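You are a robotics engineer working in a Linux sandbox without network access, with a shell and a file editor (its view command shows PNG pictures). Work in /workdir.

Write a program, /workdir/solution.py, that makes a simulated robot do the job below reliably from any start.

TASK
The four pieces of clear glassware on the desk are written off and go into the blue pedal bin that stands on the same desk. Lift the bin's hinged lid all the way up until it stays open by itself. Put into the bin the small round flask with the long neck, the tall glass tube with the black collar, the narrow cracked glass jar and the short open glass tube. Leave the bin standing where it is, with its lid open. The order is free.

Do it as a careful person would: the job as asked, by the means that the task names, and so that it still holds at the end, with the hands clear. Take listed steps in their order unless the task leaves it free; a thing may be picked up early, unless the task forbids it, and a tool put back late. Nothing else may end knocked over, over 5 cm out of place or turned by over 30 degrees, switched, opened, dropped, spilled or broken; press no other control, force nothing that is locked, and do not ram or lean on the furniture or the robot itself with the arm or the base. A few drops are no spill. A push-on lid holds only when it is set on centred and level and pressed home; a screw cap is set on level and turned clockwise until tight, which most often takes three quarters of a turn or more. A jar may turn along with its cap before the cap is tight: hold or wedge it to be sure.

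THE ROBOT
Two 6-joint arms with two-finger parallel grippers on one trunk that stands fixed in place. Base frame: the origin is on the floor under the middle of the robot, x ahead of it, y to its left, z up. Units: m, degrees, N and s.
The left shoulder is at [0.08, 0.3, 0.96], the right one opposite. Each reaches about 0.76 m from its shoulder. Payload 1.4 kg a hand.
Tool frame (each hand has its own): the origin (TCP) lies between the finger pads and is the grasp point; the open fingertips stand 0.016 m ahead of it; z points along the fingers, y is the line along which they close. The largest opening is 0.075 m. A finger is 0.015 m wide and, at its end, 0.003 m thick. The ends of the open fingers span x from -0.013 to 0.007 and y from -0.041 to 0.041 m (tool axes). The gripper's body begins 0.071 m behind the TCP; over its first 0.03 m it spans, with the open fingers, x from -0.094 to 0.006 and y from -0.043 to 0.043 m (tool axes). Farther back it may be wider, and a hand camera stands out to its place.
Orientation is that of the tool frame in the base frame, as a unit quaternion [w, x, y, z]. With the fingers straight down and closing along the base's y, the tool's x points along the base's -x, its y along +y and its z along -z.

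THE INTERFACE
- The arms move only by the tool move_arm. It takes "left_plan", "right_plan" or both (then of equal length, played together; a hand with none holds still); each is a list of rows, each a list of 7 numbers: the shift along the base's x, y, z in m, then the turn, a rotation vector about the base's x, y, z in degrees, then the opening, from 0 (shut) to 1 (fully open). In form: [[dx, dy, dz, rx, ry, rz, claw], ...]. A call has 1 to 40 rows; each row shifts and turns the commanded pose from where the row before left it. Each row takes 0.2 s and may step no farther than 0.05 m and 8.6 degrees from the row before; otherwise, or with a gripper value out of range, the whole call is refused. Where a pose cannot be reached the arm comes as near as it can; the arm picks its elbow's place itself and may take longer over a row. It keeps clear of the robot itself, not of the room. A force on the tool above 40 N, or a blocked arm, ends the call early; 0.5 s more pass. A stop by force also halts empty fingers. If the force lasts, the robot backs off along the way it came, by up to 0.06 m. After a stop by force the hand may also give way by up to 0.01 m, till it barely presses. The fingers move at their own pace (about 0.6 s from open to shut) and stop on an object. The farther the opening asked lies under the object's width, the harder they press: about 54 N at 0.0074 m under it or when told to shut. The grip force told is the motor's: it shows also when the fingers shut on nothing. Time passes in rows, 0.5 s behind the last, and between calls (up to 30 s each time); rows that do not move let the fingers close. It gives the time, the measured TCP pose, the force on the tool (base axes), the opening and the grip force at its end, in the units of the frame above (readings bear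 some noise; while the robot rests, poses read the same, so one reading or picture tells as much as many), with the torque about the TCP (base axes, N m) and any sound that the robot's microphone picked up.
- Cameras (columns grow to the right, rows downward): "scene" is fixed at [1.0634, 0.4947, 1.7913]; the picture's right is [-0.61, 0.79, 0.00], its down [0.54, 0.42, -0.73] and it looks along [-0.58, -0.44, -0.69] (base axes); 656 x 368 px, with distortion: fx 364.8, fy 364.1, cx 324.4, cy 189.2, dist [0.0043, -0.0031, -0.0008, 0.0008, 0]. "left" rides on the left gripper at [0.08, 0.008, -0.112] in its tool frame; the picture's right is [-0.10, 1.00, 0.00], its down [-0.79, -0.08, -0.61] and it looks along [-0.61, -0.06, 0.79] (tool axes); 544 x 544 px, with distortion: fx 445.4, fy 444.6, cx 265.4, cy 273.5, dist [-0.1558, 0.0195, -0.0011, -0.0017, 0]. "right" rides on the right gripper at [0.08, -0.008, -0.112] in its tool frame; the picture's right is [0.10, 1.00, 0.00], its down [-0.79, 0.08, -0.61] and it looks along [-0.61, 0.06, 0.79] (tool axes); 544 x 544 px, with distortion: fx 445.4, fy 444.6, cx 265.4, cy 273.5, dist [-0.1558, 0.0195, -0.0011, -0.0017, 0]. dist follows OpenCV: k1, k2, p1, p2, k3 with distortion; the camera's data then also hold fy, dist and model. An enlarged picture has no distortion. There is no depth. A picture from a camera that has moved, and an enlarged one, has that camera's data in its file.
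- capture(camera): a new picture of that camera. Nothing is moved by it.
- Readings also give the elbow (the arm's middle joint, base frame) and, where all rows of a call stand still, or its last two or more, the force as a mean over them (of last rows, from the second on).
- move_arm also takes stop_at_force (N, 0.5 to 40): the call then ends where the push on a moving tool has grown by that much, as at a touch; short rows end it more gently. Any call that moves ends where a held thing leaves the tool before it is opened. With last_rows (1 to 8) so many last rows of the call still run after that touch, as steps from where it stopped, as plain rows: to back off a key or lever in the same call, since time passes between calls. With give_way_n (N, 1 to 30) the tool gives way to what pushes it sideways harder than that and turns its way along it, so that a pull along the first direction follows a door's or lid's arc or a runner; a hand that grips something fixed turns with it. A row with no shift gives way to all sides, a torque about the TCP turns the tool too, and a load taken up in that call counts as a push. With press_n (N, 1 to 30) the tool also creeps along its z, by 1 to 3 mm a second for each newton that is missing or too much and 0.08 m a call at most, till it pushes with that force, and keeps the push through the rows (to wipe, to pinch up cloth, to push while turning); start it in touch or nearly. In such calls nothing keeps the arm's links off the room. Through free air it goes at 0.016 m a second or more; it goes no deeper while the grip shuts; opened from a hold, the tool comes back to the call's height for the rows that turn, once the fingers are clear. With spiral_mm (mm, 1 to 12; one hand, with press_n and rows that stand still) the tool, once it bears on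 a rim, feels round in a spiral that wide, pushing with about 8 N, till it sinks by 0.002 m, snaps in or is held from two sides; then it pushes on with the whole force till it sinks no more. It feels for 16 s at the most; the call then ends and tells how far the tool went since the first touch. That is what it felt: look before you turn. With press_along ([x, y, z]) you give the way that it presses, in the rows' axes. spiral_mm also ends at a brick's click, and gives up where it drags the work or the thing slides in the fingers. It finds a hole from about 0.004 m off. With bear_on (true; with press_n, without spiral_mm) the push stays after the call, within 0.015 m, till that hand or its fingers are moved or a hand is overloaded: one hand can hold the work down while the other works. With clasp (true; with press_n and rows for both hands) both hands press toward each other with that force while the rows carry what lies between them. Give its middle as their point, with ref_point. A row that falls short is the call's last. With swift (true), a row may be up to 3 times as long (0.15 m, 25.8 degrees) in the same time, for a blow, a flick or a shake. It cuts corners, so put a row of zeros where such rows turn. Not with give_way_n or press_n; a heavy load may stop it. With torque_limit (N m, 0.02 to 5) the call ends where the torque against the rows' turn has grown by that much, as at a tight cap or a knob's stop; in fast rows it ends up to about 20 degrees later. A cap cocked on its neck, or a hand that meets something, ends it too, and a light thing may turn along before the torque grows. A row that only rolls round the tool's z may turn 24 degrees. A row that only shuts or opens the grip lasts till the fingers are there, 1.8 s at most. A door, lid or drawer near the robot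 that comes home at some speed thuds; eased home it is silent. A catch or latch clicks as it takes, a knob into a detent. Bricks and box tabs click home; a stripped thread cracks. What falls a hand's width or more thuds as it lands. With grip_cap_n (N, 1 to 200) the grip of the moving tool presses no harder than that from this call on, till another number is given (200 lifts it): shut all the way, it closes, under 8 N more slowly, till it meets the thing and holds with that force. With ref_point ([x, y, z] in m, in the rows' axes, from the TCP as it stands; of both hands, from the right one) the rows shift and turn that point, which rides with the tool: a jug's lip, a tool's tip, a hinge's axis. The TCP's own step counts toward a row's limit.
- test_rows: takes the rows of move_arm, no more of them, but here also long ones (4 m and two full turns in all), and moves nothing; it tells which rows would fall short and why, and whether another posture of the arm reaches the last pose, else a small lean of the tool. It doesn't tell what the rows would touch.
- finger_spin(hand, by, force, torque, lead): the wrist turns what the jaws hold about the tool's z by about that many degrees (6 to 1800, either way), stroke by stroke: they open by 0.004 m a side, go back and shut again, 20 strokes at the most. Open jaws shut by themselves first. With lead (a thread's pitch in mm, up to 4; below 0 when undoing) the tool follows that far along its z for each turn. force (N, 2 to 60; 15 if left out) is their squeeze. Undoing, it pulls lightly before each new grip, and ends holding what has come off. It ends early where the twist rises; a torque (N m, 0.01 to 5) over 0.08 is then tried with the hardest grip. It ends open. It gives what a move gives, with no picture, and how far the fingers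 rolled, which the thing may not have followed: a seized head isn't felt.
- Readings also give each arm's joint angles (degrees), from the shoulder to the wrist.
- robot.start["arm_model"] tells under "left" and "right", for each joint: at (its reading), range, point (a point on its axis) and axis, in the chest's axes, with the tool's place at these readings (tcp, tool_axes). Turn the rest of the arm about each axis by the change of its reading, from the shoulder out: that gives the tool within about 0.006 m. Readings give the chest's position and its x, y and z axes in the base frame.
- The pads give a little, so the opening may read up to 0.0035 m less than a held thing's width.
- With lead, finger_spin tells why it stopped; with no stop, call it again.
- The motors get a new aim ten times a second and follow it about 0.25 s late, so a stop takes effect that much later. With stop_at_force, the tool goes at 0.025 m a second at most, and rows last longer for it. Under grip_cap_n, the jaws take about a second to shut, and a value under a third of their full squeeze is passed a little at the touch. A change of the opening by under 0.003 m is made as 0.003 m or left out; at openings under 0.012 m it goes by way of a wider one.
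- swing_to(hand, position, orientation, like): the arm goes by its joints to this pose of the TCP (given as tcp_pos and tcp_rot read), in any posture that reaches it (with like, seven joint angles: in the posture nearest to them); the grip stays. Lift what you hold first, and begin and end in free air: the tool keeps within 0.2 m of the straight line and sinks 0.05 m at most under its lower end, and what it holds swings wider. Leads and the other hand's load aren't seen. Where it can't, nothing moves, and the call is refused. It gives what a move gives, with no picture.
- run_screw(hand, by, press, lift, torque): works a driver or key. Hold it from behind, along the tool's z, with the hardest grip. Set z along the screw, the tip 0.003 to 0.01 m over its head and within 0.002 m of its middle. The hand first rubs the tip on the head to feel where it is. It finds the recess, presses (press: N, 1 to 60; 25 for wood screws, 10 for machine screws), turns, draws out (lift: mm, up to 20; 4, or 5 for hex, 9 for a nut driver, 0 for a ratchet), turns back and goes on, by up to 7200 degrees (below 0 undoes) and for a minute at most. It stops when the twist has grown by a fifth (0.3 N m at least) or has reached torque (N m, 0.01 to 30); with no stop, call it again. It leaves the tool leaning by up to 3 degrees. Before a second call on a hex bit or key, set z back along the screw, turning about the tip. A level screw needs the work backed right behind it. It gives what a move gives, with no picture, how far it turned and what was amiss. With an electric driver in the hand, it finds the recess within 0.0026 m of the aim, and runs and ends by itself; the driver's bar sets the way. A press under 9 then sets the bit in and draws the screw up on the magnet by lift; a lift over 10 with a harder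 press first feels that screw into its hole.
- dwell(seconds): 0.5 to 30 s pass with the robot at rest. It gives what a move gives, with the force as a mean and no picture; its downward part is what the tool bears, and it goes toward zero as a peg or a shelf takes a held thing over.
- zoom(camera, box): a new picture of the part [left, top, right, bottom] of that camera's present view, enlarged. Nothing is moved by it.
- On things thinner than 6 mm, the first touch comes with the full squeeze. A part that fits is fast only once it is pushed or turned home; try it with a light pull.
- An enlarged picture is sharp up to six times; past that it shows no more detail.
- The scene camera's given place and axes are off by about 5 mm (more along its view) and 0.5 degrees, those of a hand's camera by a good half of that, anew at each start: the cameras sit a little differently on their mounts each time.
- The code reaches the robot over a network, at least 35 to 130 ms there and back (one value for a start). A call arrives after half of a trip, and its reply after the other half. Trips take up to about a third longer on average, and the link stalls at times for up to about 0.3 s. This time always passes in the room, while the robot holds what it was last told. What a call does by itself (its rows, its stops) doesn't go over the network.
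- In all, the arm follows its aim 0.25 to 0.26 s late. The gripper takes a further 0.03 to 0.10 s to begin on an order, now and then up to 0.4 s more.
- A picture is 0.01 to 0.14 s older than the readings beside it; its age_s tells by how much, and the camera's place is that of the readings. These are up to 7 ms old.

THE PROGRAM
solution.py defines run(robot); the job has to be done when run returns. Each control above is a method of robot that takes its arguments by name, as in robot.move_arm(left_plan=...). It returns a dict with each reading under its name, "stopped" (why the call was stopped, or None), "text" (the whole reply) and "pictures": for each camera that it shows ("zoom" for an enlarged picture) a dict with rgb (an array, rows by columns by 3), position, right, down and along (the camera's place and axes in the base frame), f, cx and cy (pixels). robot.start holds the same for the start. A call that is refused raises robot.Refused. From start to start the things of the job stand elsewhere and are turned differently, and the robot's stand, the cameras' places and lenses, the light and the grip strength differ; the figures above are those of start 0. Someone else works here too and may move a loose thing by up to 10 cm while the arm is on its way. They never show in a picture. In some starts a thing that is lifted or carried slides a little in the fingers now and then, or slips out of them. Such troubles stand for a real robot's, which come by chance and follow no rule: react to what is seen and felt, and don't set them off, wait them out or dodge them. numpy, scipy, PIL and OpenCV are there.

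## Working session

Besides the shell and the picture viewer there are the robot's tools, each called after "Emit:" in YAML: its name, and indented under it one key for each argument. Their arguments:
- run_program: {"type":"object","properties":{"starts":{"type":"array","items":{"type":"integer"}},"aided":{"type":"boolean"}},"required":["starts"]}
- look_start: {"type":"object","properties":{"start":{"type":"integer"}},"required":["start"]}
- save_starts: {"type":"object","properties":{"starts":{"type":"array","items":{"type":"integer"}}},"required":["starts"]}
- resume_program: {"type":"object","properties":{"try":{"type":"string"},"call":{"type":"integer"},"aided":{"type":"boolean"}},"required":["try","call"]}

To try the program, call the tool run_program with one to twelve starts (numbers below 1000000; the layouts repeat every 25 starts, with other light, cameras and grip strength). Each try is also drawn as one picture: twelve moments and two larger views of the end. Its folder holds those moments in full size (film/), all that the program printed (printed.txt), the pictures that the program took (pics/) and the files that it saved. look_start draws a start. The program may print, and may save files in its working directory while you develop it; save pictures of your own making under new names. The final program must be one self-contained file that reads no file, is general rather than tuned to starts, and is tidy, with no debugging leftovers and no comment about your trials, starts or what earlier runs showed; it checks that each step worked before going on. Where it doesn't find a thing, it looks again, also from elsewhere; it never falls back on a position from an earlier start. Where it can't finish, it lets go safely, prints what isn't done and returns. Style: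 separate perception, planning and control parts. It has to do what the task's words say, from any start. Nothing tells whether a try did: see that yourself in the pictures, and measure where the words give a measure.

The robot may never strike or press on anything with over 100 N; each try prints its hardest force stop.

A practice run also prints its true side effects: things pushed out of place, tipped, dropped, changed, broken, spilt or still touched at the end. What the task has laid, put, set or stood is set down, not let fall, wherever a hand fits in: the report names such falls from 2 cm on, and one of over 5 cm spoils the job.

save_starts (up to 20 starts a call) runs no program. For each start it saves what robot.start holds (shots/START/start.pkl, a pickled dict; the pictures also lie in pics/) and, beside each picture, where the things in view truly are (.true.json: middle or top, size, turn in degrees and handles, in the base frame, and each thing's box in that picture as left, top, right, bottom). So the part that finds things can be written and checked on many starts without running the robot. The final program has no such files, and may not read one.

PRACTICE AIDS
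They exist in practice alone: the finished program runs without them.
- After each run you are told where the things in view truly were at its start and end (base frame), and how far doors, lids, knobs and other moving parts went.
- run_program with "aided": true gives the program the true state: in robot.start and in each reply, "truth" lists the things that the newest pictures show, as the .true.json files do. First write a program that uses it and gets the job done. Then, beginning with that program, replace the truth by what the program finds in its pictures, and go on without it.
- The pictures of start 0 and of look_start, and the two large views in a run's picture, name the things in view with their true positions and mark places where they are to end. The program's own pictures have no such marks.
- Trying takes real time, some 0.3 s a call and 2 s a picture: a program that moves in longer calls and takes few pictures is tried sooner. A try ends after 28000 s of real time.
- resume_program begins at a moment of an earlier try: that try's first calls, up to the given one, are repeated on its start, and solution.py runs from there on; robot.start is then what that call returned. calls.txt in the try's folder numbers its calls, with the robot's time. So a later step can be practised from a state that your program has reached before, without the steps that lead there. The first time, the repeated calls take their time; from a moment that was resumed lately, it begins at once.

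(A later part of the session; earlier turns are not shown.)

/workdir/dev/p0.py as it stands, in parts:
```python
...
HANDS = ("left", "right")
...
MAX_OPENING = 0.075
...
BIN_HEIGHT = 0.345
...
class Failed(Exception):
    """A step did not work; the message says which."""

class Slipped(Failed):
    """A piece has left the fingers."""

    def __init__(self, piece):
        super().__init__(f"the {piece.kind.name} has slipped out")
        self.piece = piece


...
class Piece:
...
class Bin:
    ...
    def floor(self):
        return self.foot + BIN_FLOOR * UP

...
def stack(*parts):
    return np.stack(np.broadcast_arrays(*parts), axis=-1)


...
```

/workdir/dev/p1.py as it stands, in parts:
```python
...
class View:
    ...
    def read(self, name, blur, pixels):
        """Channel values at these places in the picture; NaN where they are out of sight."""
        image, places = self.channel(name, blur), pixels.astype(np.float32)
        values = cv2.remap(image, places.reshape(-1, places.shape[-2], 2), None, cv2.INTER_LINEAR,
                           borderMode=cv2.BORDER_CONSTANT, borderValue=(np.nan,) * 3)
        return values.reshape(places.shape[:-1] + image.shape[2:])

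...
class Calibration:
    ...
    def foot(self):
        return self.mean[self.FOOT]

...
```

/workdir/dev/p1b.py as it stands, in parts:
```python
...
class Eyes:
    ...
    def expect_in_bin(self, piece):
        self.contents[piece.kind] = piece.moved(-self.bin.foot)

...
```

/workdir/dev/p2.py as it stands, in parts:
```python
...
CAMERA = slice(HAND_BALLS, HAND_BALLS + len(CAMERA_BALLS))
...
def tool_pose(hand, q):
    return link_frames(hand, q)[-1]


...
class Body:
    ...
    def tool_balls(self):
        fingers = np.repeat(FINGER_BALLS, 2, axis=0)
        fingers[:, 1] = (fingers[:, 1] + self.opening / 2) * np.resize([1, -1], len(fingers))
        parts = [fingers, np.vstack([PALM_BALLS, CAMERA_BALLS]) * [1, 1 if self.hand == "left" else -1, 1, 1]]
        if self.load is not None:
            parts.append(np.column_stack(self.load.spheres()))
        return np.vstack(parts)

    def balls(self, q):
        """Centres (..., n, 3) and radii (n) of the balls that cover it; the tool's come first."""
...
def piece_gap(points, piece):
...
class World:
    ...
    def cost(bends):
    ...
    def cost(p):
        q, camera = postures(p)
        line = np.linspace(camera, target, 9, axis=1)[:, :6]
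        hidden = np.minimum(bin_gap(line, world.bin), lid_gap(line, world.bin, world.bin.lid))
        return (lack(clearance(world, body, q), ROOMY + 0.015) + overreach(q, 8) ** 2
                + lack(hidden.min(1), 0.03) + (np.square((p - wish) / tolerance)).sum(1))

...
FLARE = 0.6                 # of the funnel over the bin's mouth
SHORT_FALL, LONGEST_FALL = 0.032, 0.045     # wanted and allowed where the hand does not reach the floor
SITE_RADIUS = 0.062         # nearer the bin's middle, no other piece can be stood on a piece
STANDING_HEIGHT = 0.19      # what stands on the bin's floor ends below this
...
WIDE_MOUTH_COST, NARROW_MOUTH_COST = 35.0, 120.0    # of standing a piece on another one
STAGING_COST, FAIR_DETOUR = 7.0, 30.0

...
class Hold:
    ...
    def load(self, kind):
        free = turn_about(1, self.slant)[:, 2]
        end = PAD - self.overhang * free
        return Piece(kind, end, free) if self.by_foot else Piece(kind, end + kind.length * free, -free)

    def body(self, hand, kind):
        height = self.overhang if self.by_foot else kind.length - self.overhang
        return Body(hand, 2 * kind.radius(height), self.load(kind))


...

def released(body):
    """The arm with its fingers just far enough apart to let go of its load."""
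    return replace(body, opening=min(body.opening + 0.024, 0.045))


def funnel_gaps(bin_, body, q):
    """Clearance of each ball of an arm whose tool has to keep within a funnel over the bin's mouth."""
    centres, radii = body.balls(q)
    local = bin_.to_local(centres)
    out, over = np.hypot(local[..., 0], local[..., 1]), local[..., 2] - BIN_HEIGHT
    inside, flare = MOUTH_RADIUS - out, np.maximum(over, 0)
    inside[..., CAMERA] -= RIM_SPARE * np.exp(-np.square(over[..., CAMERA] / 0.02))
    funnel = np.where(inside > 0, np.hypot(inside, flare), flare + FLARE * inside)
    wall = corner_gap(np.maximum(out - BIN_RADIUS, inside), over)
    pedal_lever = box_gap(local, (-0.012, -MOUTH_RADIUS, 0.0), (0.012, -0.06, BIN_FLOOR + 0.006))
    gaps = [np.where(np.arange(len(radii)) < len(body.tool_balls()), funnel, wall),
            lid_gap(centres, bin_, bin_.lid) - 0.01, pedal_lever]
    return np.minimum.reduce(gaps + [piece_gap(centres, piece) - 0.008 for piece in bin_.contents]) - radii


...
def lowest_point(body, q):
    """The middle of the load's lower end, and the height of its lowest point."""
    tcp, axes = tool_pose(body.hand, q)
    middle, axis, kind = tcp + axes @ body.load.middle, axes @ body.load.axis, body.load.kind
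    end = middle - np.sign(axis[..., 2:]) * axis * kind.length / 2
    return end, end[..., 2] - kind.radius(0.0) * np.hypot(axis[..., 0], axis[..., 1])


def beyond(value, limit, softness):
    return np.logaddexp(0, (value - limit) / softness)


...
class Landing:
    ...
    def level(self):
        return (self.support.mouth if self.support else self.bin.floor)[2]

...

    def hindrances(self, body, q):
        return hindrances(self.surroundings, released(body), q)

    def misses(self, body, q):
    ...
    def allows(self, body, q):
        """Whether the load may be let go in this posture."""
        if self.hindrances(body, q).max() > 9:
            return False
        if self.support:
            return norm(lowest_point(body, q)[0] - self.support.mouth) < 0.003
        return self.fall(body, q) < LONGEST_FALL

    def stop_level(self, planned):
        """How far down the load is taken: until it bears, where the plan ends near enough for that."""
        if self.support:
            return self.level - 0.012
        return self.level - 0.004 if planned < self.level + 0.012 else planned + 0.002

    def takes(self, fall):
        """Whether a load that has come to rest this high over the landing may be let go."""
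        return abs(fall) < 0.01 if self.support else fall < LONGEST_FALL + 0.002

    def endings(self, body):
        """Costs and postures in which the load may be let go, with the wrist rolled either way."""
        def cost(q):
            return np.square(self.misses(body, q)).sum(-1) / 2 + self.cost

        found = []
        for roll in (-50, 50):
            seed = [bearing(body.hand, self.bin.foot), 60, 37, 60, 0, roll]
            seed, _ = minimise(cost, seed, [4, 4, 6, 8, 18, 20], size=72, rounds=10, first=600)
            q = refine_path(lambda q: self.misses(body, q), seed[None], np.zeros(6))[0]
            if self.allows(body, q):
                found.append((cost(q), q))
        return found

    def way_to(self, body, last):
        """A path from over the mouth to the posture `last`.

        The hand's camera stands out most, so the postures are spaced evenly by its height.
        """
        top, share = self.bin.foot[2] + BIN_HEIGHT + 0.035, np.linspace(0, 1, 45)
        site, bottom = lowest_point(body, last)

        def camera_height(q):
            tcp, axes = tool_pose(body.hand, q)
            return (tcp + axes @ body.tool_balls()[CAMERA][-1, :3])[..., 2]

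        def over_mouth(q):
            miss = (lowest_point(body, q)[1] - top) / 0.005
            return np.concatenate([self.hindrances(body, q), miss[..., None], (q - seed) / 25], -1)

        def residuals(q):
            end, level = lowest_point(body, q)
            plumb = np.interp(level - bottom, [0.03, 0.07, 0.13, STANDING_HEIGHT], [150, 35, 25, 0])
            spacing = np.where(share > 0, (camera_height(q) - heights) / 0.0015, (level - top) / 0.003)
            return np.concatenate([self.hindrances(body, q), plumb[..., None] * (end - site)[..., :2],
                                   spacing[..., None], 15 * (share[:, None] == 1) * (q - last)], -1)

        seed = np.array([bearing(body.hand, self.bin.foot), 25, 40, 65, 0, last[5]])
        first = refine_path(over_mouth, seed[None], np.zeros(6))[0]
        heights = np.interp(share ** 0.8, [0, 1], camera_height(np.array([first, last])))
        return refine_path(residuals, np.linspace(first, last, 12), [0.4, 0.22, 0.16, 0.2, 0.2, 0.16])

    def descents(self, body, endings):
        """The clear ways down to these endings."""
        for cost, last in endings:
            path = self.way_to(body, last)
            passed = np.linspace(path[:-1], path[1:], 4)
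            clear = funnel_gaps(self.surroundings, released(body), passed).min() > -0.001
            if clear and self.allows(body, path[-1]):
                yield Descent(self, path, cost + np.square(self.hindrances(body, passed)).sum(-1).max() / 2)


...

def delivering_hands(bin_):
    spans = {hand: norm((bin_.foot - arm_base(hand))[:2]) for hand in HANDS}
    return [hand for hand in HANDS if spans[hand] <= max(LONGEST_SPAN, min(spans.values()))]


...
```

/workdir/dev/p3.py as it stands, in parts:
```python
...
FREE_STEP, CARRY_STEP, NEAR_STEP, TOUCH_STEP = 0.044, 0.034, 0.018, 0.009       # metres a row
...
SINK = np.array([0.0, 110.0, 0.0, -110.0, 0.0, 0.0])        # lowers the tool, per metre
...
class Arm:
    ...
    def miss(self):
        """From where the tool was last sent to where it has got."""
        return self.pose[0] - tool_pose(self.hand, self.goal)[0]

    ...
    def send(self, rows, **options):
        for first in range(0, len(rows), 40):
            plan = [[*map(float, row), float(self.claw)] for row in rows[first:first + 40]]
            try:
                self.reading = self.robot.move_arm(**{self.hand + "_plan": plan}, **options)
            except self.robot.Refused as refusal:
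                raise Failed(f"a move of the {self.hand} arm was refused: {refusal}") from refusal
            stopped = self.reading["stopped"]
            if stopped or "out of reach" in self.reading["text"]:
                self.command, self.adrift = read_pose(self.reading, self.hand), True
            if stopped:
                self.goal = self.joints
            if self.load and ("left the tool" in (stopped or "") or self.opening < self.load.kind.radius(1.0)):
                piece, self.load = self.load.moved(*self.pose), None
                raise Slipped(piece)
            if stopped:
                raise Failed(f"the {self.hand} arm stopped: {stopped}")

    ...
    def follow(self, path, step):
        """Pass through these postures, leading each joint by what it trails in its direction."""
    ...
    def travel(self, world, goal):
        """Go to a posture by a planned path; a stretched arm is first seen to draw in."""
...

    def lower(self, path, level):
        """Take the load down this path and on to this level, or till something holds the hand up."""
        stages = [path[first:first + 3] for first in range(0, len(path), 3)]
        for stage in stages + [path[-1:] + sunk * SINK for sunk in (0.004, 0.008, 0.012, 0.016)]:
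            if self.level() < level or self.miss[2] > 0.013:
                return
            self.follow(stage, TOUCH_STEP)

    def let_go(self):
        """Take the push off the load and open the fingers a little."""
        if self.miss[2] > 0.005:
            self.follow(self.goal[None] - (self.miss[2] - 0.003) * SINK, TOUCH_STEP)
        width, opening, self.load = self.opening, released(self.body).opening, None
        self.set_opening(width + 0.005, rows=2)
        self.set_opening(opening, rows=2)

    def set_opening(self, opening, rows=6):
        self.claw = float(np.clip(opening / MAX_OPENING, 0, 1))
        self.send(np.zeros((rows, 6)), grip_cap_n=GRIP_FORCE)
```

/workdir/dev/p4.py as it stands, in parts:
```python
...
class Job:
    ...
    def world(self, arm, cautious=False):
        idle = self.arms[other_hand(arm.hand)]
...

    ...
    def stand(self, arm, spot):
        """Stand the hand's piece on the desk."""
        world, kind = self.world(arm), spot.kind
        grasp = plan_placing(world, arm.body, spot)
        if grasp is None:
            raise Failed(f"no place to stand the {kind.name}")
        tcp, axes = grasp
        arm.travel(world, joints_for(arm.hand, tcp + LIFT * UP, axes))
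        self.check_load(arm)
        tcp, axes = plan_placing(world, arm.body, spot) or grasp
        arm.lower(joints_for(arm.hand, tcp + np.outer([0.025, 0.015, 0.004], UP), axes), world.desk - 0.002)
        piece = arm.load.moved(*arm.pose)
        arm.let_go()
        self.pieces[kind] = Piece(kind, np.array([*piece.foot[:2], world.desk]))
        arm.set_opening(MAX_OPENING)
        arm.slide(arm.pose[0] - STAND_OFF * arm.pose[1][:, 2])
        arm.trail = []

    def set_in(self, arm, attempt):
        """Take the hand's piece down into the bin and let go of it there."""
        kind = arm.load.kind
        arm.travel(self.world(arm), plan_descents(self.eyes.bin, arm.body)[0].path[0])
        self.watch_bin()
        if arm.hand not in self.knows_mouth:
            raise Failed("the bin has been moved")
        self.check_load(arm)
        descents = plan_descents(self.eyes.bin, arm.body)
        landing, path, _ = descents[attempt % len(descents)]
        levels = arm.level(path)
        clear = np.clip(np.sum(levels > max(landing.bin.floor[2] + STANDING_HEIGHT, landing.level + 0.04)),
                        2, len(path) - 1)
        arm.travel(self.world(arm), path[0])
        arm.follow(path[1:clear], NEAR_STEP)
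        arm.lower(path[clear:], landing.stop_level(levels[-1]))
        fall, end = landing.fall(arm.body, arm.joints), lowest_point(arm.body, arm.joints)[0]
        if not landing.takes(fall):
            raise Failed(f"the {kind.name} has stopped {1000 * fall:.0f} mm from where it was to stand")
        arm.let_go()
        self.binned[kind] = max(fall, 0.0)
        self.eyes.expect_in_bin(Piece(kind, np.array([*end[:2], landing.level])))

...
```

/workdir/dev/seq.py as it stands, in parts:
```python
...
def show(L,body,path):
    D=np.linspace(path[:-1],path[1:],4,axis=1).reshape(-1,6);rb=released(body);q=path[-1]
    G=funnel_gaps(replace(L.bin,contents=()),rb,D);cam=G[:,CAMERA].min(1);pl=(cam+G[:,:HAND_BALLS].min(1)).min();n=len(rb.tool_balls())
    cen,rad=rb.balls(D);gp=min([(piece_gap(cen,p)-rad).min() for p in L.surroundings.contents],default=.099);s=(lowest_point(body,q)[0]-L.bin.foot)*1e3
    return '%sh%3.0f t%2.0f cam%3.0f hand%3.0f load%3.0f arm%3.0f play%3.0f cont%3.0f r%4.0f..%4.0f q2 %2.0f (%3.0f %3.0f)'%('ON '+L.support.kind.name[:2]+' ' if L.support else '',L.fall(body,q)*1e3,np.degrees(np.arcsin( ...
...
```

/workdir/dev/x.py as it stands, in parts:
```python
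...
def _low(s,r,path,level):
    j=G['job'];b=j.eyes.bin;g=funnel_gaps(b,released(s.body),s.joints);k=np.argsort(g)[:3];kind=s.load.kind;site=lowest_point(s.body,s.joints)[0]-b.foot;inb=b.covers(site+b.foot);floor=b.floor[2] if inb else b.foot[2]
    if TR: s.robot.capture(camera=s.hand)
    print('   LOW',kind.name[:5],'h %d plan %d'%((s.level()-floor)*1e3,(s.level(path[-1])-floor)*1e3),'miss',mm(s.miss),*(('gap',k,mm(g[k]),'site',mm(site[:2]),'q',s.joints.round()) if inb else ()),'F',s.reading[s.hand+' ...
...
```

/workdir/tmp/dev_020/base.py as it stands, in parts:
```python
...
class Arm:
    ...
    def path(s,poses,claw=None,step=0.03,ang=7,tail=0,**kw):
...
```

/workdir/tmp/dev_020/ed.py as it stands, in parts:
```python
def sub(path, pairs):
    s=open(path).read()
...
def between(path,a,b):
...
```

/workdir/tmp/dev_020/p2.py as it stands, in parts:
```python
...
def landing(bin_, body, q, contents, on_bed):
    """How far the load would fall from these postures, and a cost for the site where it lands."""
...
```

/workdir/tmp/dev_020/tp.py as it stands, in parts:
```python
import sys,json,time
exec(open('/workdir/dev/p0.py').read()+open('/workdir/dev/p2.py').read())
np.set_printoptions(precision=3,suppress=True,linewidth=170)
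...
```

```bash
cd /workdir; cat > dev/e.py <<'E'
from ed import *
P='dev/p2.py'
sub(P,[
(between(P,"def released(body):","def funnel_gaps"),""),
("def beyond(value, limit, softness):",'''def camera_height(body, q):
    tcp, axes = tool_pose(body.hand, q)
    return (tcp + axes @ body.tool_balls()[CAMERA][-1, :3])[..., 2]


def beyond(value, limit, softness):'''),
('''    def hindrances(self, body, q):
        return hindrances(self.surroundings, released(body), q)
''','''    def released(self, body):
        """The arm with its fingers as far apart as they go to let go of the load."""
        return replace(body, opening=min(body.opening + 0.026, MAX_OPENING if self.support else 0.045))

    def placed(self, body, q):
        """The load as it stands after it is let go in this posture."""
        return Piece(body.load.kind, np.array([*lowest_point(body, q)[0][:2], self.level]))

    def hindrances(self, body, q):
        return hindrances(self.surroundings, self.released(body), q)
'''),
("            if self.allows(body, q):\n                found.append((cost(q), q))\n",
 "            if self.allows(body, q):\n                found.append((cost(q) + FALL_COST * (self.fall(body, q) > SLIGHT_FALL), q))\n"),
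('''        def camera_height(q):
            tcp, axes = tool_pose(body.hand, q)
            return (tcp + axes @ body.tool_balls()[CAMERA][-1, :3])[..., 2]
''','''        def passing(q):
            centres, radii = replace(self.released(body), load=None).balls(q)
            return (piece_gap(centres, placed) - radii).min(-1)
'''),
("        site, bottom = lowest_point(body, last)\n","        placed, bottom = self.placed(body, last), lowest_point(body, last)[1]\n"),
(between(P,"            spacing = np.where(share","        seed = np.array([bearing"),
'''            spacing = np.where(share > 0, (camera_height(body, q) - heights) / 0.0015, (level - top) / 0.003)
            brushing = beyond(-passing(q), 0.003 - min(passing(last), 0.012), 0.001)
            return np.concatenate([self.hindrances(body, q), plumb[..., None] * (end - placed.foot)[..., :2],
                                   stack(spacing, brushing), 15 * (share[:, None] == 1) * (q - last)], -1)

'''),
("camera_height(np.array([first, last]))","camera_height(body, np.array([first, last]))"),
("funnel_gaps(self.surroundings, released(body), passed)","funnel_gaps(self.surroundings, self.released(body), passed)"),
("SHORT_FALL, LONGEST_FALL = 0.032, 0.045     # wanted and allowed where the hand does not reach the floor\n",
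 "SLIGHT_FALL = 0.017         # up to here a piece counts as set down\nSHORT_FALL, LONGEST_FALL = 0.032, 0.045     # wanted and allowed where the hand does not reach the floor\n"),
("STAGING_COST, FAIR_DETOUR = 7.0, 30.0","FALL_COST, STAGING_COST, FAIR_DETOUR = 12.0, 7.0, 30.0"),
("            return self.level - 0.012\n","            return self.level - 0.004\n"),
("        return abs(fall) < 0.01 if self.support","        return abs(fall) < 0.008 if self.support"),
])
sub('dev/p0.py',[('class Slipped(Failed):','''class Stopped(Failed):
    """The robot has ended a move early."""


class Slipped(Failed):''')])
P='dev/p3.py'
sub(P,[
('raise Failed(f"the {self.hand} arm stopped: {stopped}")','raise Stopped(f"the {self.hand} arm stopped: {stopped}")'),
(between(P,"    def lower(self, path, level):","    def set_opening"),
'''    def lower(self, path, level):
        """Take the load down this path and on to this level, or till something holds the hand up."""
        stages = np.split(path, range(len(path) - 1, 0, -3)[::-1])
        with suppress(Stopped):
            for stage in stages + [path[-1:] + sunk * SINK for sunk in (0.003, 0.006, 0.009, 0.012)]:
                above = self.level() - level
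                if above < 0 or self.miss[2] > (0.005 if above < 0.008 else 0.009):
                    return
                self.follow(stage, TOUCH_STEP)

    def let_go(self, opening):
        """Take the push off the load and open the fingers, at first by a little."""
        if self.miss[2] > 0.005:
            self.follow(self.goal[None] - (self.miss[2] - 0.003) * SINK, TOUCH_STEP)
        self.load = None
        self.set_opening(self.opening + 0.005, rows=2)
        self.set_opening(opening, rows=3)

''')])
P='dev/p4.py'
sub(P,[
("        arm.let_go()\n        self.pieces[kind] = Piece(kind, np.array([*piece.foot[:2], world.desk]))\n        arm.set_opening(MAX_OPENING)\n",
 "        arm.let_go(MAX_OPENING)\n        self.pieces[kind] = Piece(kind, np.array([*piece.foot[:2], world.desk]))\n"),
(between(P,"        levels = arm.level(path)","    def deliver"),
'''        levels, bin_ = arm.level(path), landing.bin
        free = ((levels > max(bin_.floor[2] + STANDING_HEIGHT, landing.level + 0.04))
                & (camera_height(arm.body, path) > bin_.foot[2] + BIN_HEIGHT + 0.035))
        clear = np.clip(free.sum(), 2, len(path) - 2)
        arm.travel(self.world(arm), path[0])
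        arm.follow(path[1:clear], NEAR_STEP)
        arm.lower(path[clear:], landing.stop_level(levels[-1]))
        fall, placed = landing.fall(arm.body, arm.joints), landing.placed(arm.body, arm.joints)
        if not landing.takes(fall):
            raise Failed(f"the {kind.name} has stopped {1000 * fall:.0f} mm from where it was to stand")
        arm.let_go(landing.released(arm.body).opening)
        self.binned[kind] = max(fall, 0.0)
        self.eyes.expect_in_bin(placed)

''')])
sub('dev/x.py',[("funnel_gaps(b,released(s.body),s.joints)","funnel_gaps(b,s.body,s.joints)")])
sub('dev/seq.py',[("rb=released(body)","rb=L.released(body)")])
E
PYTHONPATH=dev python3 dev/e.py; python3 -c "
import numpy as np
for n in (1,2,3,4,5,8): print([len(x) for x in np.split(np.arange(n), range(n-1,0,-3)[::-1])])"
export OPENBLAS_NUM_THREADS=1; python3 dev/seq.py 10 > /tmp/a & python3 dev/seq.py 2; wait; cat /tmp/a; ./mk x
```

```text
[1]
[1, 1]
[2, 1]
[3, 1]
[1, 3, 1]
[1, 3, 3, 1]
2 [ 0.59 -0.25] 45s
   sh l 61/32 c 51/ 41 stage
   sh r 34/22 c 41/ 41 h 27 t 2 cam  8 hand  6 load 15 arm  4 play 16 cont 99 r -90.. -64 q2 33 ( 11  59)
   cr r 42/13 c 26/ 24 h 16 t 2 cam 12 hand 12 load 14 arm  7 play 26 cont 58 r  76..  58 q2 33 ( 36 -51)
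   fl r 42/22 c 12/ 10 h  7 t 2 cam  5 hand 10 load 11 arm  9 play 19 cont 21 r -21.. -17 q2 33 ( 64  13)
   ta r 61/22 c 18/ 18 h 13 t 3 cam  8 hand 10 load 10 arm  8 play 19 cont 15 r -89.. -90 q2 31 (-44  65)
10 [0.64 0.05] 110s
   fl r 61/32 c124/114 stage
   fl l 51/ 7 c115/114 h 34 t 7 cam  2 hand  8 load  5 arm  2 play 11 cont 99 r  36..  26 q2 24 ( 29 -60)
   ta r 61/32 c 96/ 89 stage
   ta l 61/13 c 89/ 89 h 35 t 5 cam  4 hand 11 load  5 arm  2 play 14 cont 45 r -22.. -21 q2 24 ( 52  30)
   cr l 74/22 c 41/ 41 ON ta h  0 t 0 cam  9 hand 13 load 20 arm 24 play 22 cont 69 r -31.. -19 q2 32 ( 52  30)
   sh l 61/32 c134/134 ON fl h  0 t 1 cam  4 hand 15 load 17 arm 23 play 21 cont 15 r  61..   8 q2 31 ( 30 -63)
2327 solution.py
```

Emit:
run_program:
  starts: [10,4]
  aided: true

```text
start 10: the program ran to its end; ended at 655 s after 221 calls; force stops 0; side effects: volumetric flask was let fall 4 cm into its place; picture: runs/035_start10/film.png
truly, at the start (base frame, m): broken glass bin lid middle [0.64, 0.049, 1.093], turned to -0.0 degrees (shut 0.0, open 94.0); cracked jar middle [0.556, 0.319, 0.792], turned -75.0 degrees; broken glass bin middle [0.64, 0.05, 0.902], turned 0.0 degrees; volumetric flask middle [0.539, -0.282, 0.81], turned 9.0 degrees; corrosion tube middle [0.702, 0.293, 0.785], turned -53.0 degrees; viscometer tube middle [0.715, -0.275, 0.815], turned 21.0 degrees; broken glass bin pedal middle [0.64, -0.1, 0.769], turned to -0.0 degrees (shut 0.0, open 6.0)
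truly, at the end (base frame, m): broken glass bin lid middle [0.64, 0.198, 1.204], turned to 94.0 degrees (shut 0.0, open 94.0); cracked jar middle [0.556, 0.319, 0.792], turned -75.0 degrees; broken glass bin middle [0.64, 0.05, 0.902], turned 0.0 degrees; volumetric flask middle [0.713, 0.021, 0.834], turned 11.0 degrees; corrosion tube middle [0.702, 0.293, 0.785], turned -53.0 degrees; viscometer tube middle [0.633, -0.01, 0.839], turned 22.0 degrees
truly, parts that move: broken glass bin lid turns from 0 (shut) to 94 (open) degrees: -0 at the start, -0 to 94 on the way, 94 at the end; broken glass bin pedal turns from 0 (shut) to 6 (open) degrees: -0 at the start, -0 to -0 on the way, -0 at the end
 collar left 61.0 0.013 None call 144 T 359
   fit#39 tall  sc 1.37 moved [-11, -4, 1] tilt 0.5 err [-7, -2, 2]
   fit#40 tall  sc 1.33 moved [2, 2, 1] tilt 0.7 err [-4, 1, 4]
      slide err [0, 1, 1]
   fit#41 tall  sc 1.34 moved [1, -1, 0] tilt 0.6 err [-2, 0, 4]
      slide err [0, 0, 2]
   fit#42 tall  sc 1.34 moved [0, -2, 1] tilt 0.7 err [-3, -3, 5]
   shut 0.0308 30.4
      slide err [-3, 3, -14]
   fit#43 tall  sc 1.31 moved [-1, -2, 1] tilt 0.3 err [-4, -3, 6]
   load open 30.8 over 14 slant 61
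   fit#44 tall  sc 1.28 moved [-1, 2, 0] tilt 1.1 err [1, 3, 1]
   load open 30.8 over 14 slant 60
   LOW tall  h 33 plan 33 miss [-1, 0, 0] gap [63 45 43] [2, 2, 4] site [-8, -68] q [-23.  65.  26.  39.  27.  21.] F [-10.7, 5.4, -1.1] err [-3, -4, 1] tilt 5 call 175
   bin l rim 28/32 [ 0.5  0.2 -0.   0.8  2.   6.6] [639, 52, 731]
   peek#46 [('fl', [35, -45, 14], 27, [-5, 2, 5]), ('ta', [-11, -60, 1], 0, [-4, 2, 1])]
   watch lid 94 head 0
Trouble: no piece is found within reach
   watch lid 94 head 0
   found [('cr', 1.15), ('sh', 1.12), ('sh', 1.09), ('sh', 0.77), ('cr', 0.65), ('cr', 0.64)] missing []
Trouble: no piece is found within reach
   watch lid 94 head 0
   found [('cr', 1.14), ('sh', 1.12), ('sh', 1.1), ('sh', 0.75), ('cr', 0.65), ('cr', 0.63)] missing []
Trouble: no piece is found within reach
   watch lid 94 head 0
   found [('cr', 1.15), ('sh', 1.12), ('sh', 1.1), ('sh', 0.77), ('cr', 0.66), ('cr', 0.64)] missing []
Trouble: no piece is found within reach
   watch lid 94 head 0
   found [('cr', 1.15), ('sh', 1.12), ('sh', 1.1), ('cr', 1.07), ('sh', 0.76), ('cr', 0.64)] missing []
Trouble: no piece is found within reach
   watch lid 94 head 0
   found [('cr', 1.14), ('sh', 1.12), ('sh', 1.1), ('cr', 0.65), ('sh', 0.64), ('cr', 0.62)] missing []
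Trouble: no piece is found within reach
   watch lid 94 head 0
   found [('cr', 1.14), ('sh', 1.11), ('sh', 1.09), ('cr', 0.65), ('cr', 0.64), ('sh', 0.63)] missing []
Trouble: no piece is found within reach
   watch lid 94 head 0
   found [('cr', 1.14), ('sh', 1.12), ('sh', 1.1), ('sh', 0.74), ('cr', 0.66), ('cr', 0.65)] missing []
Trouble: no piece is found within reach
   watch lid 94 head 0
The flask is in the bin, let go from 38 mm.
The tall tube with the collar is in the bin, let go from 33 mm.
Not done: the cracked jar is not in the bin.
Not done: the short tube is not in the bin.
The lid stands open.
calls 221 {'move_arm': 660, 'capture': 247, 'zoom': 38, 'swing_to': 1} T 461 cpu 368 t 1317

start 4: the program ran to its end; ended at 725 s after 257 calls; force stops 0; side effects: cracked jar was let fall 2 cm into its place; picture: runs/035_start4/film.png
truly, at the start (base frame, m): broken glass bin lid middle [0.59, 0.049, 1.093], turned to -0.0 degrees (shut 0.0, open 94.0); cracked jar middle [0.514, 0.344, 0.792], turned -144.0 degrees; broken glass bin middle [0.59, 0.05, 0.902], turned 0.0 degrees; volumetric flask middle [0.518, -0.141, 0.81], turned -5.0 degrees; corrosion tube middle [0.63, 0.284, 0.785], turned 66.0 degrees; viscometer tube middle [0.529, -0.306, 0.815], turned 105.0 degrees; broken glass bin pedal middle [0.59, -0.1, 0.769], turned to -0.0 degrees (shut 0.0, open 6.0)
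truly, at the end (base frame, m): broken glass bin lid middle [0.592, 0.199, 1.204], turned to 94.0 degrees (shut 0.0, open 94.0); cracked jar middle [0.589, 0.002, 0.816], turned 130.0 degrees; broken glass bin middle [0.59, 0.051, 0.902], turned -1.0 degrees; volumetric flask middle [0.611, 0.111, 0.834], turned 39.0 degrees; corrosion tube middle [0.649, 0.057, 0.979], turned 76.0 degrees; viscometer tube middle [0.647, 0.056, 0.839], turned 179.0 degrees; broken glass bin pedal middle [0.588, -0.099, 0.769], turned to -0.0 degrees (shut 0.0, open 6.0)
truly, parts that move: broken glass bin lid turns from 0 (shut) to 94 (open) degrees: -0 at the start, -0 to 94 on the way, 94 at the end; broken glass bin pedal turns from 0 (shut) to 6 (open) degrees: -0 at the start, -0 to -0 on the way, -0 at the end
013 None call 177 T 498
   fit#47 tall  sc 1.29 moved [-6, -7, 1] tilt 0.2 err [-7, -7, 1]
   fit#48 tall  sc 1.35 moved [2, 3, 1] tilt 0.8 err [-3, -6, 2]
      slide err [1, -1, 5]
   fit#49 tall  sc 1.28 moved [-1, 0, 0] tilt 0.2 err [-4, -5, 2]
      slide err [1, -1, 4]
   fit#50 tall  sc 1.38 moved [0, 0, 0] tilt 0.2 err [-4, -5, 2]
      slide err [2, -2, 3]
   fit#51 tall  sc 1.38 moved [-1, 1, 0] tilt 0.2 err [-4, -4, 2]
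      slide err [1, -1, 0]
   fit#52 tall  sc 1.38 moved [0, 1, 1] tilt 0.9 err [-5, -5, 3]
   shut 0.0314 28.6
      slide err [-1, 1, -8]
   fit#53 tall  sc 1.43 moved [-1, -1, 1] tilt 0.6 err [-6, -3, 4]
   load open 31.4 over 16 slant 50
   fit#54 tall  sc 1.39 moved [2, 0, 1] tilt 0.1 err [0, -1, -1]
   load open 31.4 over 16 slant 50
   LOW tall  h 15 plan 17 miss [-3, 1, -8] gap [71 47 51] [6, 10, 10] site [59, 3] q [-26.  59.  39.  37. -16. -15.] F [2.5, -1.1, 0.9] err [-3, -3, 0] tilt 3 call 208
   bin l rim 35/37 [-0.6  0.   0.3  0.2 -0.7 -1. ] [588, 49, 730]
   peek#56 [('cr', [-3, -50, 1], 1, [-3, -2, 1]), ('fl', [21, 60, -1], 0, [-2, -3, -2]), ('ta', [54, 3, 1], 0, [-4, -4, 0])]
   watch lid 94 head 0
ROUTE short tube left 61.0 0.032 None call 218 T 610
   fit#58 short sc 1.20 moved [7, -12, -2] tilt 0.8 err [-3, -5, -2]
   fit#59 short sc 1.04 moved [3, 0, 0] tilt 0.5 err [-1, -5, -2]
      slide err [3, -1, 2]
   fit#60 short sc 1.05 moved [1, -1, 0] tilt 0.4 err [0, -6, -2]
      slide err [0, 0, 0]
   fit#61 short sc 1.14 moved [1, 3, 0] tilt 0.7 err [0, -3, -1]
   shut 0.0329 28.8
      slide err [-3, 0, -7]
   fit#62 short sc 1.02 moved [0, -1, 0] tilt 1.0 err [0, -4, 1]
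   load open 32.9 over 32 slant 63
   fit#63 short sc 0.89 moved [3, -1, -5] tilt 2.4 err [3, 0, -1]
   load open 32.8 over 28 slant 65
   LOW short h 174 plan 170 miss [1, 0, 6] gap [52 53 45] [-14, -2, 5] site [61, 3] q [-31.  44.  58.  19. -33. -19.] F [5.0, -1.7, 2.7] err [0, -5, 3] tilt 0 call 247
   bin l rim 36/37 [-0.6  0.1  0.3  0.1 -0.7 -1. ] [588, 49, 730]
   peek#65 [('cr', [-3, -50, 2], 1, [-3, -2, 1]), ('fl', [22, 60, -2], 0, [-2, -2, -2]), ('ta', [55, 3, 2], 0, [-4, -4, 1]), ('sh', [61, 3, 171], 0, [0, -5, 0])]
   watch lid 94 head 0
The flask is in the bin, let go from 30 mm.
The tall tube with the collar is in the bin, let go from 15 mm.
The cracked jar is in the bin, let go from 30 mm.
The short tube is in the bin, let go from 4 mm.
The lid stands open.
calls 257 {'move_arm': 987, 'capture': 73, 'zoom': 8} T 725 cpu 335 t 1406
```

```bash
cd /workdir; grep -v "fit#\|slide err\|watch\|found\|no piece" runs/035_start10/printed.txt | cut -c1-230; echo; grep -E "LOW|peek|ROUTE|Trouble" runs/035_start4/printed.txt | cut -c1-230
```

```text
   bin r body 46/50 [-0.2  0.   0.2  0.7  0.4  1.9] [643, 42, 730]
   bin r body 43/44 [-0.5 -0.1  0.4  0.4 -0.9  1.1] [639, 49, 730]
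   bin r body 45/47 [-0.5  0.1  0.5  0.  -1.3  1.2] [640, 52, 731]
   bin l body 45/48 [-0.3  0.1  0.2  0.5  0.2  5.4] [639, 54, 731]
   bin l body 44/46 [0.4 0.4 0.1 0.4 1.4 6.2] [640, 51, 731]
   bin l body 36/46 [ 0.6  0.3 -0.   0.8  1.7  6.2] [639, 53, 731]
LID right call 23 T 59
   shut 0.0 30.6
ROUTE flask right 42.0 0.032 [ 0.539 -0.172  0.731] call 36 T 106
   shut 0.0135 30.3
   load open 13.5 over 32 slant 42
   load open 13.5 over 33 slant 42
   LOW flask h -2 plan 4 miss [0, 1, 2] F [-1.6, -0.9, 2.4] err [-1, 5, -1] tilt 0 call 57
ROUTE flask left 51.0 0.013 None call 62 T 165
   bin l rim 56/69 [ 0.6  0.2 -0.1  1.   1.7  6.4] [639, 52, 731]
   bin l rim 34/90 [ 0.6  0.3 -0.1  1.   1.8  6.4] [639, 52, 731]
   bin l rim 45/54 [ 0.5  0.2 -0.   0.8  2.   6.5] [639, 52, 731]
   bin l rim 30/34 [ 0.5  0.2 -0.   0.8  2.   6.5] [639, 52, 731]
   peek#18 []
   shut 0.0135 31.1
   load open 13.5 over 19 slant 50
   load open 13.5 over 19 slant 50
   STOP stopped in row 7 (left hand): the arm was blocked; the commanded pose is now the measured  call 100
   LOW flask h 37 plan 41 miss [0, 0, 0] gap [45 51 63] [1, 1, 1] site [37, -50] q [-24.  68.  22.  40.  16.  21.] F [7.8, -3.5, 0.0] err [-1, -2, 2] tilt 7 call 101
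   bin l rim 31/33 [ 0.5  0.2 -0.   0.8  2.   6.6] [639, 52, 731]
   peek#27 [('fl', [37, -45, 12], 27, [-3, 2, 3])]
ROUTE tall tube with the collar right 51.0 0.032 [ 0.559 -0.198  0.731] call 112 T 292
   shut 0.0292 30.7
   load open 29.2 over 36 slant 50
   load open 29.2 over 36 slant 50
   LOW tall  h -1 plan 4 miss [0, 0, 2] F [-4.9, -0.7, 1.5] err [1, 3, -1] tilt 0 call 139
ROUTE tall tube with the collar left 61.0 0.013 None call 144 T 359
   shut 0.0308 30.4
   load open 30.8 over 14 slant 61
   load open 30.8 over 14 slant 60
   LOW tall  h 33 plan 33 miss [-1, 0, 0] gap [63 45 43] [2, 2, 4] site [-8, -68] q [-23.  65.  26.  39.  27.  21.] F [-10.7, 5.4, -1.1] err [-3, -4, 1] tilt 5 call 175
   bin l rim 28/32 [ 0.5  0.2 -0.   0.8  2.   6.6] [639, 52, 731]
   peek#46 [('fl', [35, -45, 14], 27, [-5, 2, 5]), ('ta', [-11, -60, 1], 0, [-4, 2, 1])]
The flask is in the bin, let go from 38 mm.
The tall tube with the collar is in the bin, let go from 33 mm.
Not done: the cracked jar is not in the bin.
Not done: the short tube is not in the bin.
The lid stands open.
calls 221 {'move_arm': 660, 'capture': 247, 'zoom': 38, 'swing_to': 1} T 461 cpu 368 t 1317

ROUTE cracked jar left 34.0 0.013 None call 37 T 106
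   peek#11 []
   LOW crack h 29 plan 32 miss [-5, 3, -11] gap [43 51 71] [0, 2, 2] site [-3, -56] q [-25.  62.  34.  52.  28.  42.] F [-6.4, 2.5, -1.5] err [-5, -9, 4] tilt 4 call 74
   peek#20 [('cr', [-2, -50, 0], 1, [-2, -2, 0])]
ROUTE flask left 61.0 0.022 None call 84 T 235
   LOW flask h 30 plan 29 miss [-1, 1, -6] gap [71 47 49] [4, 5, 5] site [20, 60] q [-28.  62.  34.  56. -47. -54.] F [6.8, -4.6, 0.7] err [-3, -2, 2] tilt 8 call 114
   peek#30 [('cr', [-3, -50, 0], 1, [-3, -2, 0]), ('fl', [22, 59, -1], 0, [-2, -3, -1])]
ROUTE tall tube with the collar right 51.0 0.032 [ 0.508 -0.201  0.73 ] call 124 T 358
   LOW tall  h 1 plan 3 miss [2, 0, 4] F [-2.5, -1.5, 1.0] err [0, -1, -1] tilt 1 call 145
ROUTE tall tube with the collar right 34.0 0.032 [ 0.488 -0.151  0.73 ] call 150 T 427
   LOW tall  h -2 plan 3 miss [1, -1, -1] F [-2.1, -0.3, 0.3] err [-1, -2, -2] tilt 0 call 172
ROUTE tall tube with the collar left 51.0 0.013 None call 177 T 498
   LOW tall  h 15 plan 17 miss [-3, 1, -8] gap [71 47 51] [6, 10, 10] site [59, 3] q [-26.  59.  39.  37. -16. -15.] F [2.5, -1.1, 0.9] err [-3, -3, 0] tilt 3 call 208
   peek#56 [('cr', [-3, -50, 1], 1, [-3, -2, 1]), ('fl', [21, 60, -1], 0, [-2, -3, -2]), ('ta', [54, 3, 1], 0, [-4, -4, 0])]
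ROUTE short tube left 61.0 0.032 None call 218 T 610
   LOW short h 174 plan 170 miss [1, 0, 6] gap [52 53 45] [-14, -2, 5] site [61, 3] q [-31.  44.  58.  19. -33. -19.] F [5.0, -1.7, 2.7] err [0, -5, 3] tilt 0 call 247
   peek#65 [('cr', [-3, -50, 2], 1, [-3, -2, 1]), ('fl', [22, 60, -2], 0, [-2, -2, -2]), ('ta', [55, 3, 2], 0, [-4, -4, 1]), ('sh', [61, 3, 171], 0, [0, -5, 0])]
```

View /workdir/runs/035_start4/film.png

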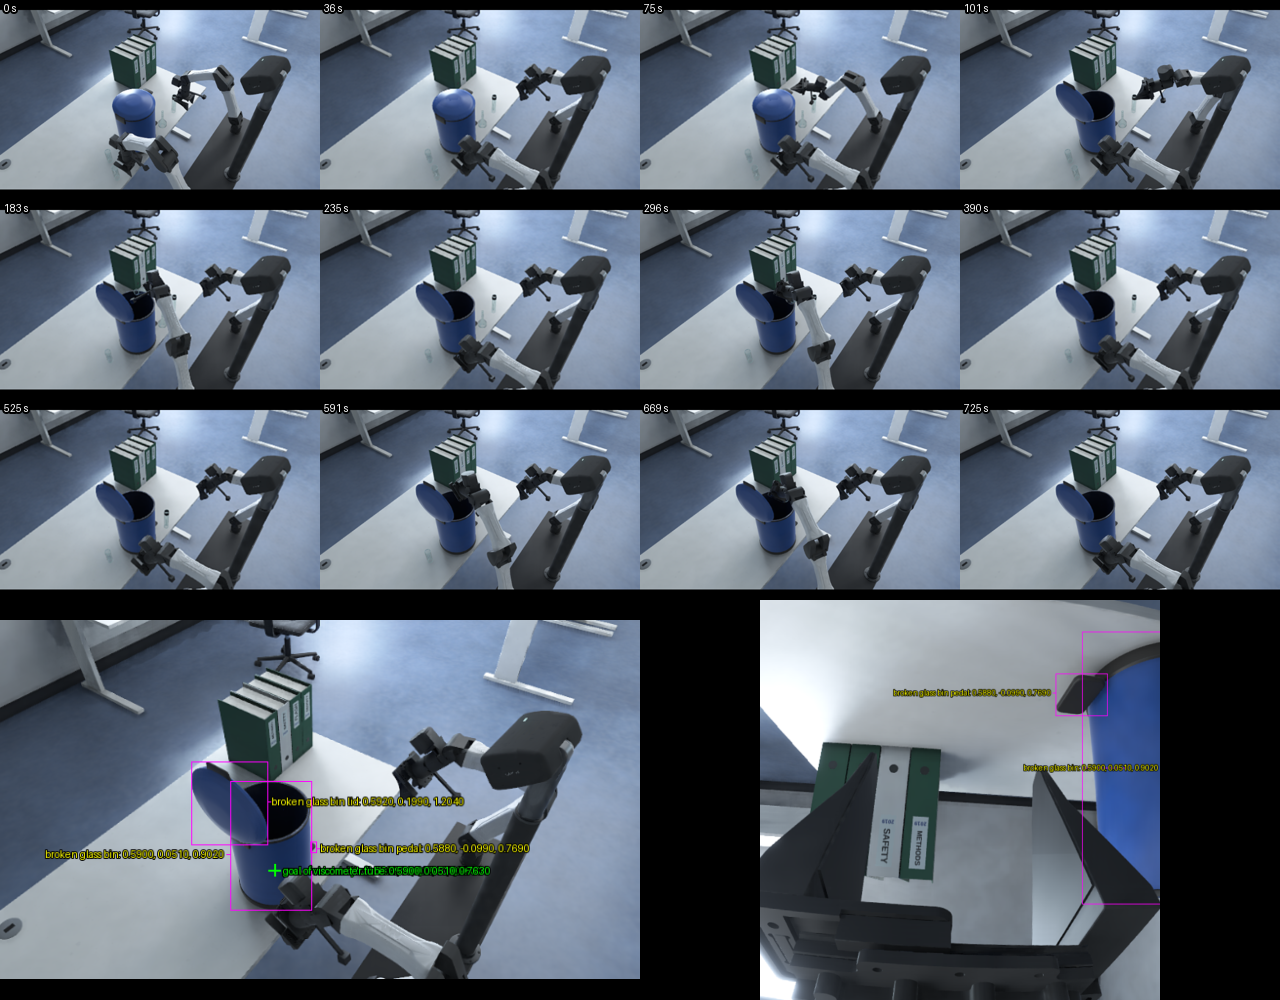

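```bash
cd /workdir; cat dev/mv.py; python3 dev/mv.py 035_start4 52 76 | cut -c1-200; python3 dev/mv.py 035_start4 196 210 | cut -c1-200
```

```text
exec(open('/workdir/dev/load.py').read())
M=pickle.load(open(f'/workdir/runs/{sys.argv[1]}/moves.pkl','rb'));a,b=map(int,sys.argv[2:4])
np.set_printoptions(precision=1)
for m in M:
    if a<=m['call']<=b:
        miss=(tool_pose(m['hand'],m['joints'])[0]-tool_pose(m['hand'],m['goal'])[0])*1e3
        print(m['call'],m['hand'][0],'L' if m['load'] else ' ','%.3f'%m['step'],'q',m['joints'].round(),'lag',m['aims'][-1]-m['read'],'miss',miss.round(),'F',np.array(m['force']).round())
52 l   0.018 q [  4.  21. 110.  14.  -1.   1.] lag [ 0.1  0.9 -1.1  0.1  0.1 -0.1] miss [ 1. -1.  1.] F [-4.  0.  0.]
54 l   0.009 q [  5.  26. 108.  11.  -1.   1.] lag [ 0.3  1.  -1.2  0.4  0.3 -0.3] miss [1. 1. 1.] F [-2. -1.  2.]
57 l L 0.018 q [  5.  23. 104.  18.  -0.   0.] lag [ 0.2 -0.9 -1.2  0.6 -0.   0. ] miss [-0.  0. -2.] F [-1. -1. -2.]
59 l L 0.034 q [-33.  33.  32.  57.  14.  69.] lag [ 0.4  0.2 -0.6  0.1  0.5  0.6] miss [ 1. -1. -4.] F [ 6. -4.  6.]
62 l L 0.034 q [-33.  33.  30.  58.  17.  71.] lag [ 0.3 -1.1  1.4 -1.6  0.1  0.4] miss [-3.  2.  6.] F [-4.  1. -3.]
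63 l L 0.018 q [-30.  44.  34.  54.  20.  59.] lag [ 0.3  0.3  0.1 -0.9  0.4 -0.2] miss [-1.  1. -1.] F [-8.  3. -3.]
64 l L 0.009 q [-30.  45.  35.  54.  21.  59.] lag [ 0.3  0.3 -0.  -0.6  0.3 -0.1] miss [-1.  0. -6.] F [-1. -0.  0.]
65 l L 0.009 q [-29.  46.  35.  52.  22.  56.] lag [ 0.3  1.3 -1.8  0.3  0.5 -0.3] miss [-1.  1.  2.] F [ 2. -2.  2.]
66 l L 0.009 q [-28.  48.  33.  51.  23.  52.] lag [ 0.5  1.4 -1.5  0.1  0.7 -0.3] miss [-1. -0.  4.] F [ 1. -0.  1.]
67 l L 0.009 q [-27.  51.  33.  51.  25.  47.] lag [ 0.4  0.4 -1.6  0.4  0.4 -0.3] miss [ 1. -0. -7.] F [ 5. -2.  2.]
68 l L 0.009 q [-26.  53.  31.  50.  26.  42.] lag [ 0.3  0.6 -0.9 -0.2  0.4 -0.4] miss [-0.  1.  0.] F [-8.  2. -4.]
69 l L 0.009 q [-26.  55.  31.  49.  26.  37.] lag [ 0.4  0.6 -0.9  0.1  0.4 -0.3] miss [ 0. -1.  1.] F [-8.  3. -2.]
70 l L 0.009 q [-26.  57.  31.  49.  27.  34.] lag [ 0.5  0.5 -1.1  0.2  0.7 -0.2] miss [ 0. -1. -2.] F [ 5. -2.  2.]
71 l L 0.009 q [-25.  58.  33.  48.  28.  34.] lag [ 0.3  1.4 -3.4  1.7  0.6  0.7] miss [-0.  1. -3.] F [11. -5.  2.]
72 l L 0.009 q [-25.  60.  32.  51.  29.  38.] lag [ 0.2  1.6 -2.5  1.1  0.3  0.4] miss [-1. -1.  1.] F [ 7. -3.  1.]
73 l L 0.009 q [-25.  62.  34.  52.  28.  42.] lag [-0.   1.3 -2.2  0.9 -0.   0.7] miss [ -5.   3. -11.] F [-6.  2. -2.]
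197 l L 0.018 q [-25.  42.  32.  42.  -4. -11.] lag [-0.2  0.3 -0.7 -0.6 -0.2  0.4] miss [ 1.  1. -5.] F [-4.  4. -4.]
198 l L 0.009 q [-25.  44.  30.  41.  -5. -11.] lag [-0.   0.2 -0.3 -1.1  0.   0.4] miss [-0.  1. -3.] F [-5.  3. -4.]
199 l L 0.009 q [-26.  47.  29.  41.  -7.  -9.] lag [ 0.   1.8 -3.2  0.8  0.1  0.5] miss [-2.  1. -2.] F [-8.  4. -5.]
200 l L 0.009 q [-26.  51.  28.  42.  -8.  -9.] lag [-0.2 -0.  -0.6 -0.4 -0.3 -0.2] miss [ -1.   1. -17.] F [0. 0. 0.]
201 l L 0.009 q [-27.  52.  30.  41. -11. -10.] lag [ 0.2  0.3 -1.2 -0.1  0.1 -0.2] miss [ -1.  -2. -14.] F [-10.   6.  -5.]
202 l L 0.009 q [-26.  53.  31.  41. -13. -11.] lag [ 0.2  0.5 -1.  -0.2 -0.6 -0.3] miss [ -1.   0. -11.] F [ 7. -4.  3.]
203 l L 0.009 q [-27.  55.  32.  40. -15. -12.] lag [ 0.3  0.4 -0.7 -0.3  0.2 -0.2] miss [-2. -1. -9.] F [-13.   7.  -4.]
204 l L 0.009 q [-26.  56.  34.  40. -16. -13.] lag [ 0.5  0.7 -1.4  0.4 -0.1 -0.2] miss [ -3.   1. -10.] F [ 9. -5.  3.]
205 l L 0.009 q [-26.  57.  35.  39. -16. -14.] lag [ 0.4  0.9 -1.4 -0.  -0.2 -0.3] miss [-2.  1. -7.] F [-6.  3. -0.]
206 l L 0.009 q [-26.  58.  37.  38. -16. -14.] lag [ 0.4  0.7 -1.3  0.3  0.  -0.2] miss [-2.  1. -8.] F [ 2. -1.  2.]
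207 l L 0.009 q [-26.  59.  39.  37. -16. -15.] lag [ 0.4  0.6 -1.2  0.1  0.1 -0.2] miss [-3.  1. -8.] F [ 2. -1.  1.]
```

```bash
cd /workdir; cat > dev/t.py <<'E'
exec(open('/workdir/dev/load.py').read())
np.set_printoptions(precision=2)
for r in sorted(glob.glob('/workdir/runs/03[1-5]*/moves.pkl')):
  M=pickle.load(open(r,'rb'))
  for h in HANDS:
    m=[x for x in M if x['hand']==h];rows=[]
    for a,b in zip(m,m[1:]):
        if b['joints'][2]<50: continue
        lag=b['aims'][-1]-b['read'];d=b['aims'][-1]-b['aims'][1]
        rows.append((lag,d,b['load']))
    if len(rows)<15: continue
    lag,d,ld=map(np.array,zip(*rows));s=''
    for j in range(5):
        p,n=d[:,j]>1.5,d[:,j]<-1.5
        f=lambda k:'%5.2f±%.2f'%(np.median(lag[k,j]),1.48*np.median(np.abs(lag[k,j]-np.median(lag[k,j])))) if k.sum()>1 else '   -      '
        s+=' | '+f(p)+' '+f(n)
    print(r[14:25],h[0],s)
E
python3 dev/t.py
```

```text
031_start0/ l  |  0.22±0.14 -0.26±0.23 |  0.43±0.29 -0.42±0.34 |  0.52±0.29 -0.64±0.24 |  0.26±0.46 -0.46±0.30 |  0.38±0.18 -0.12±0.12
031_start10 l  |  0.14±0.23 -0.26±0.16 |  0.67±0.34 -0.67±0.58 |  0.27±0.65 -0.29±0.35 |  0.51±0.69 -0.50±0.61 |  0.25±0.29 -0.38±0.10
031_start10 r  |  0.18±0.12 -0.18±0.26 |  0.76±0.17 -0.69±0.59 |  0.45±0.44 -0.94±0.16 |  0.31±0.66 -0.74±0.52 |  0.05±0.43 -0.45±0.21
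033_start10 l  |  0.36±0.11 -0.13±0.22 |  0.43±0.26 -0.55±0.52 |  0.49±0.25 -0.19±0.50 | -0.12±0.72 -0.60±0.36 |  0.27±0.16 -0.10±0.22
033_start10 r  |  0.16±0.11 -0.62±0.22 |  0.41±0.27 -0.76±0.70 |  0.44±0.42 -0.29±0.30 |  0.35±0.61 -1.03±0.55 |  0.10±0.53 -0.61±0.09
033_start3/ l  |  0.28±0.20 -0.23±0.09 |  0.74±0.21 -0.45±0.35 |  0.37±0.25 -0.58±0.32 |  0.33±0.23 -0.33±0.20 |  0.29±0.35 -0.20±0.21
033_start3/ r  |  0.21±0.14 -0.14±0.05 |  0.78±0.20 -0.59±0.53 |  0.53±0.40 -0.33±0.26 | -0.30±0.70 -0.83±0.50 |  0.24±0.47 -0.28±0.38
035_start10 r  |  0.29±0.14 -0.09±0.11 |  0.64±0.30 -0.38±0.60 |  0.00±0.35 -0.55±0.44 |  0.20±0.52 -0.59±0.41 |  0.28±0.55 -0.34±0.09
035_start4/ l  |  0.52±0.15 -0.17±0.18 |  0.80±0.26 -0.12±0.42 |  0.31±0.25 -0.80±0.45 |  0.38±0.51 -0.40±0.20 |  0.52±0.24 -0.40±0.13
035_start4/ r  |  0.23±0.14 -0.35±0.11 |  0.55±0.21 -0.68±0.30 |  0.58±0.28 -0.51±0.40 |  0.28±0.35 -0.62±0.27 |  0.22±0.39 -0.36±0.08
```

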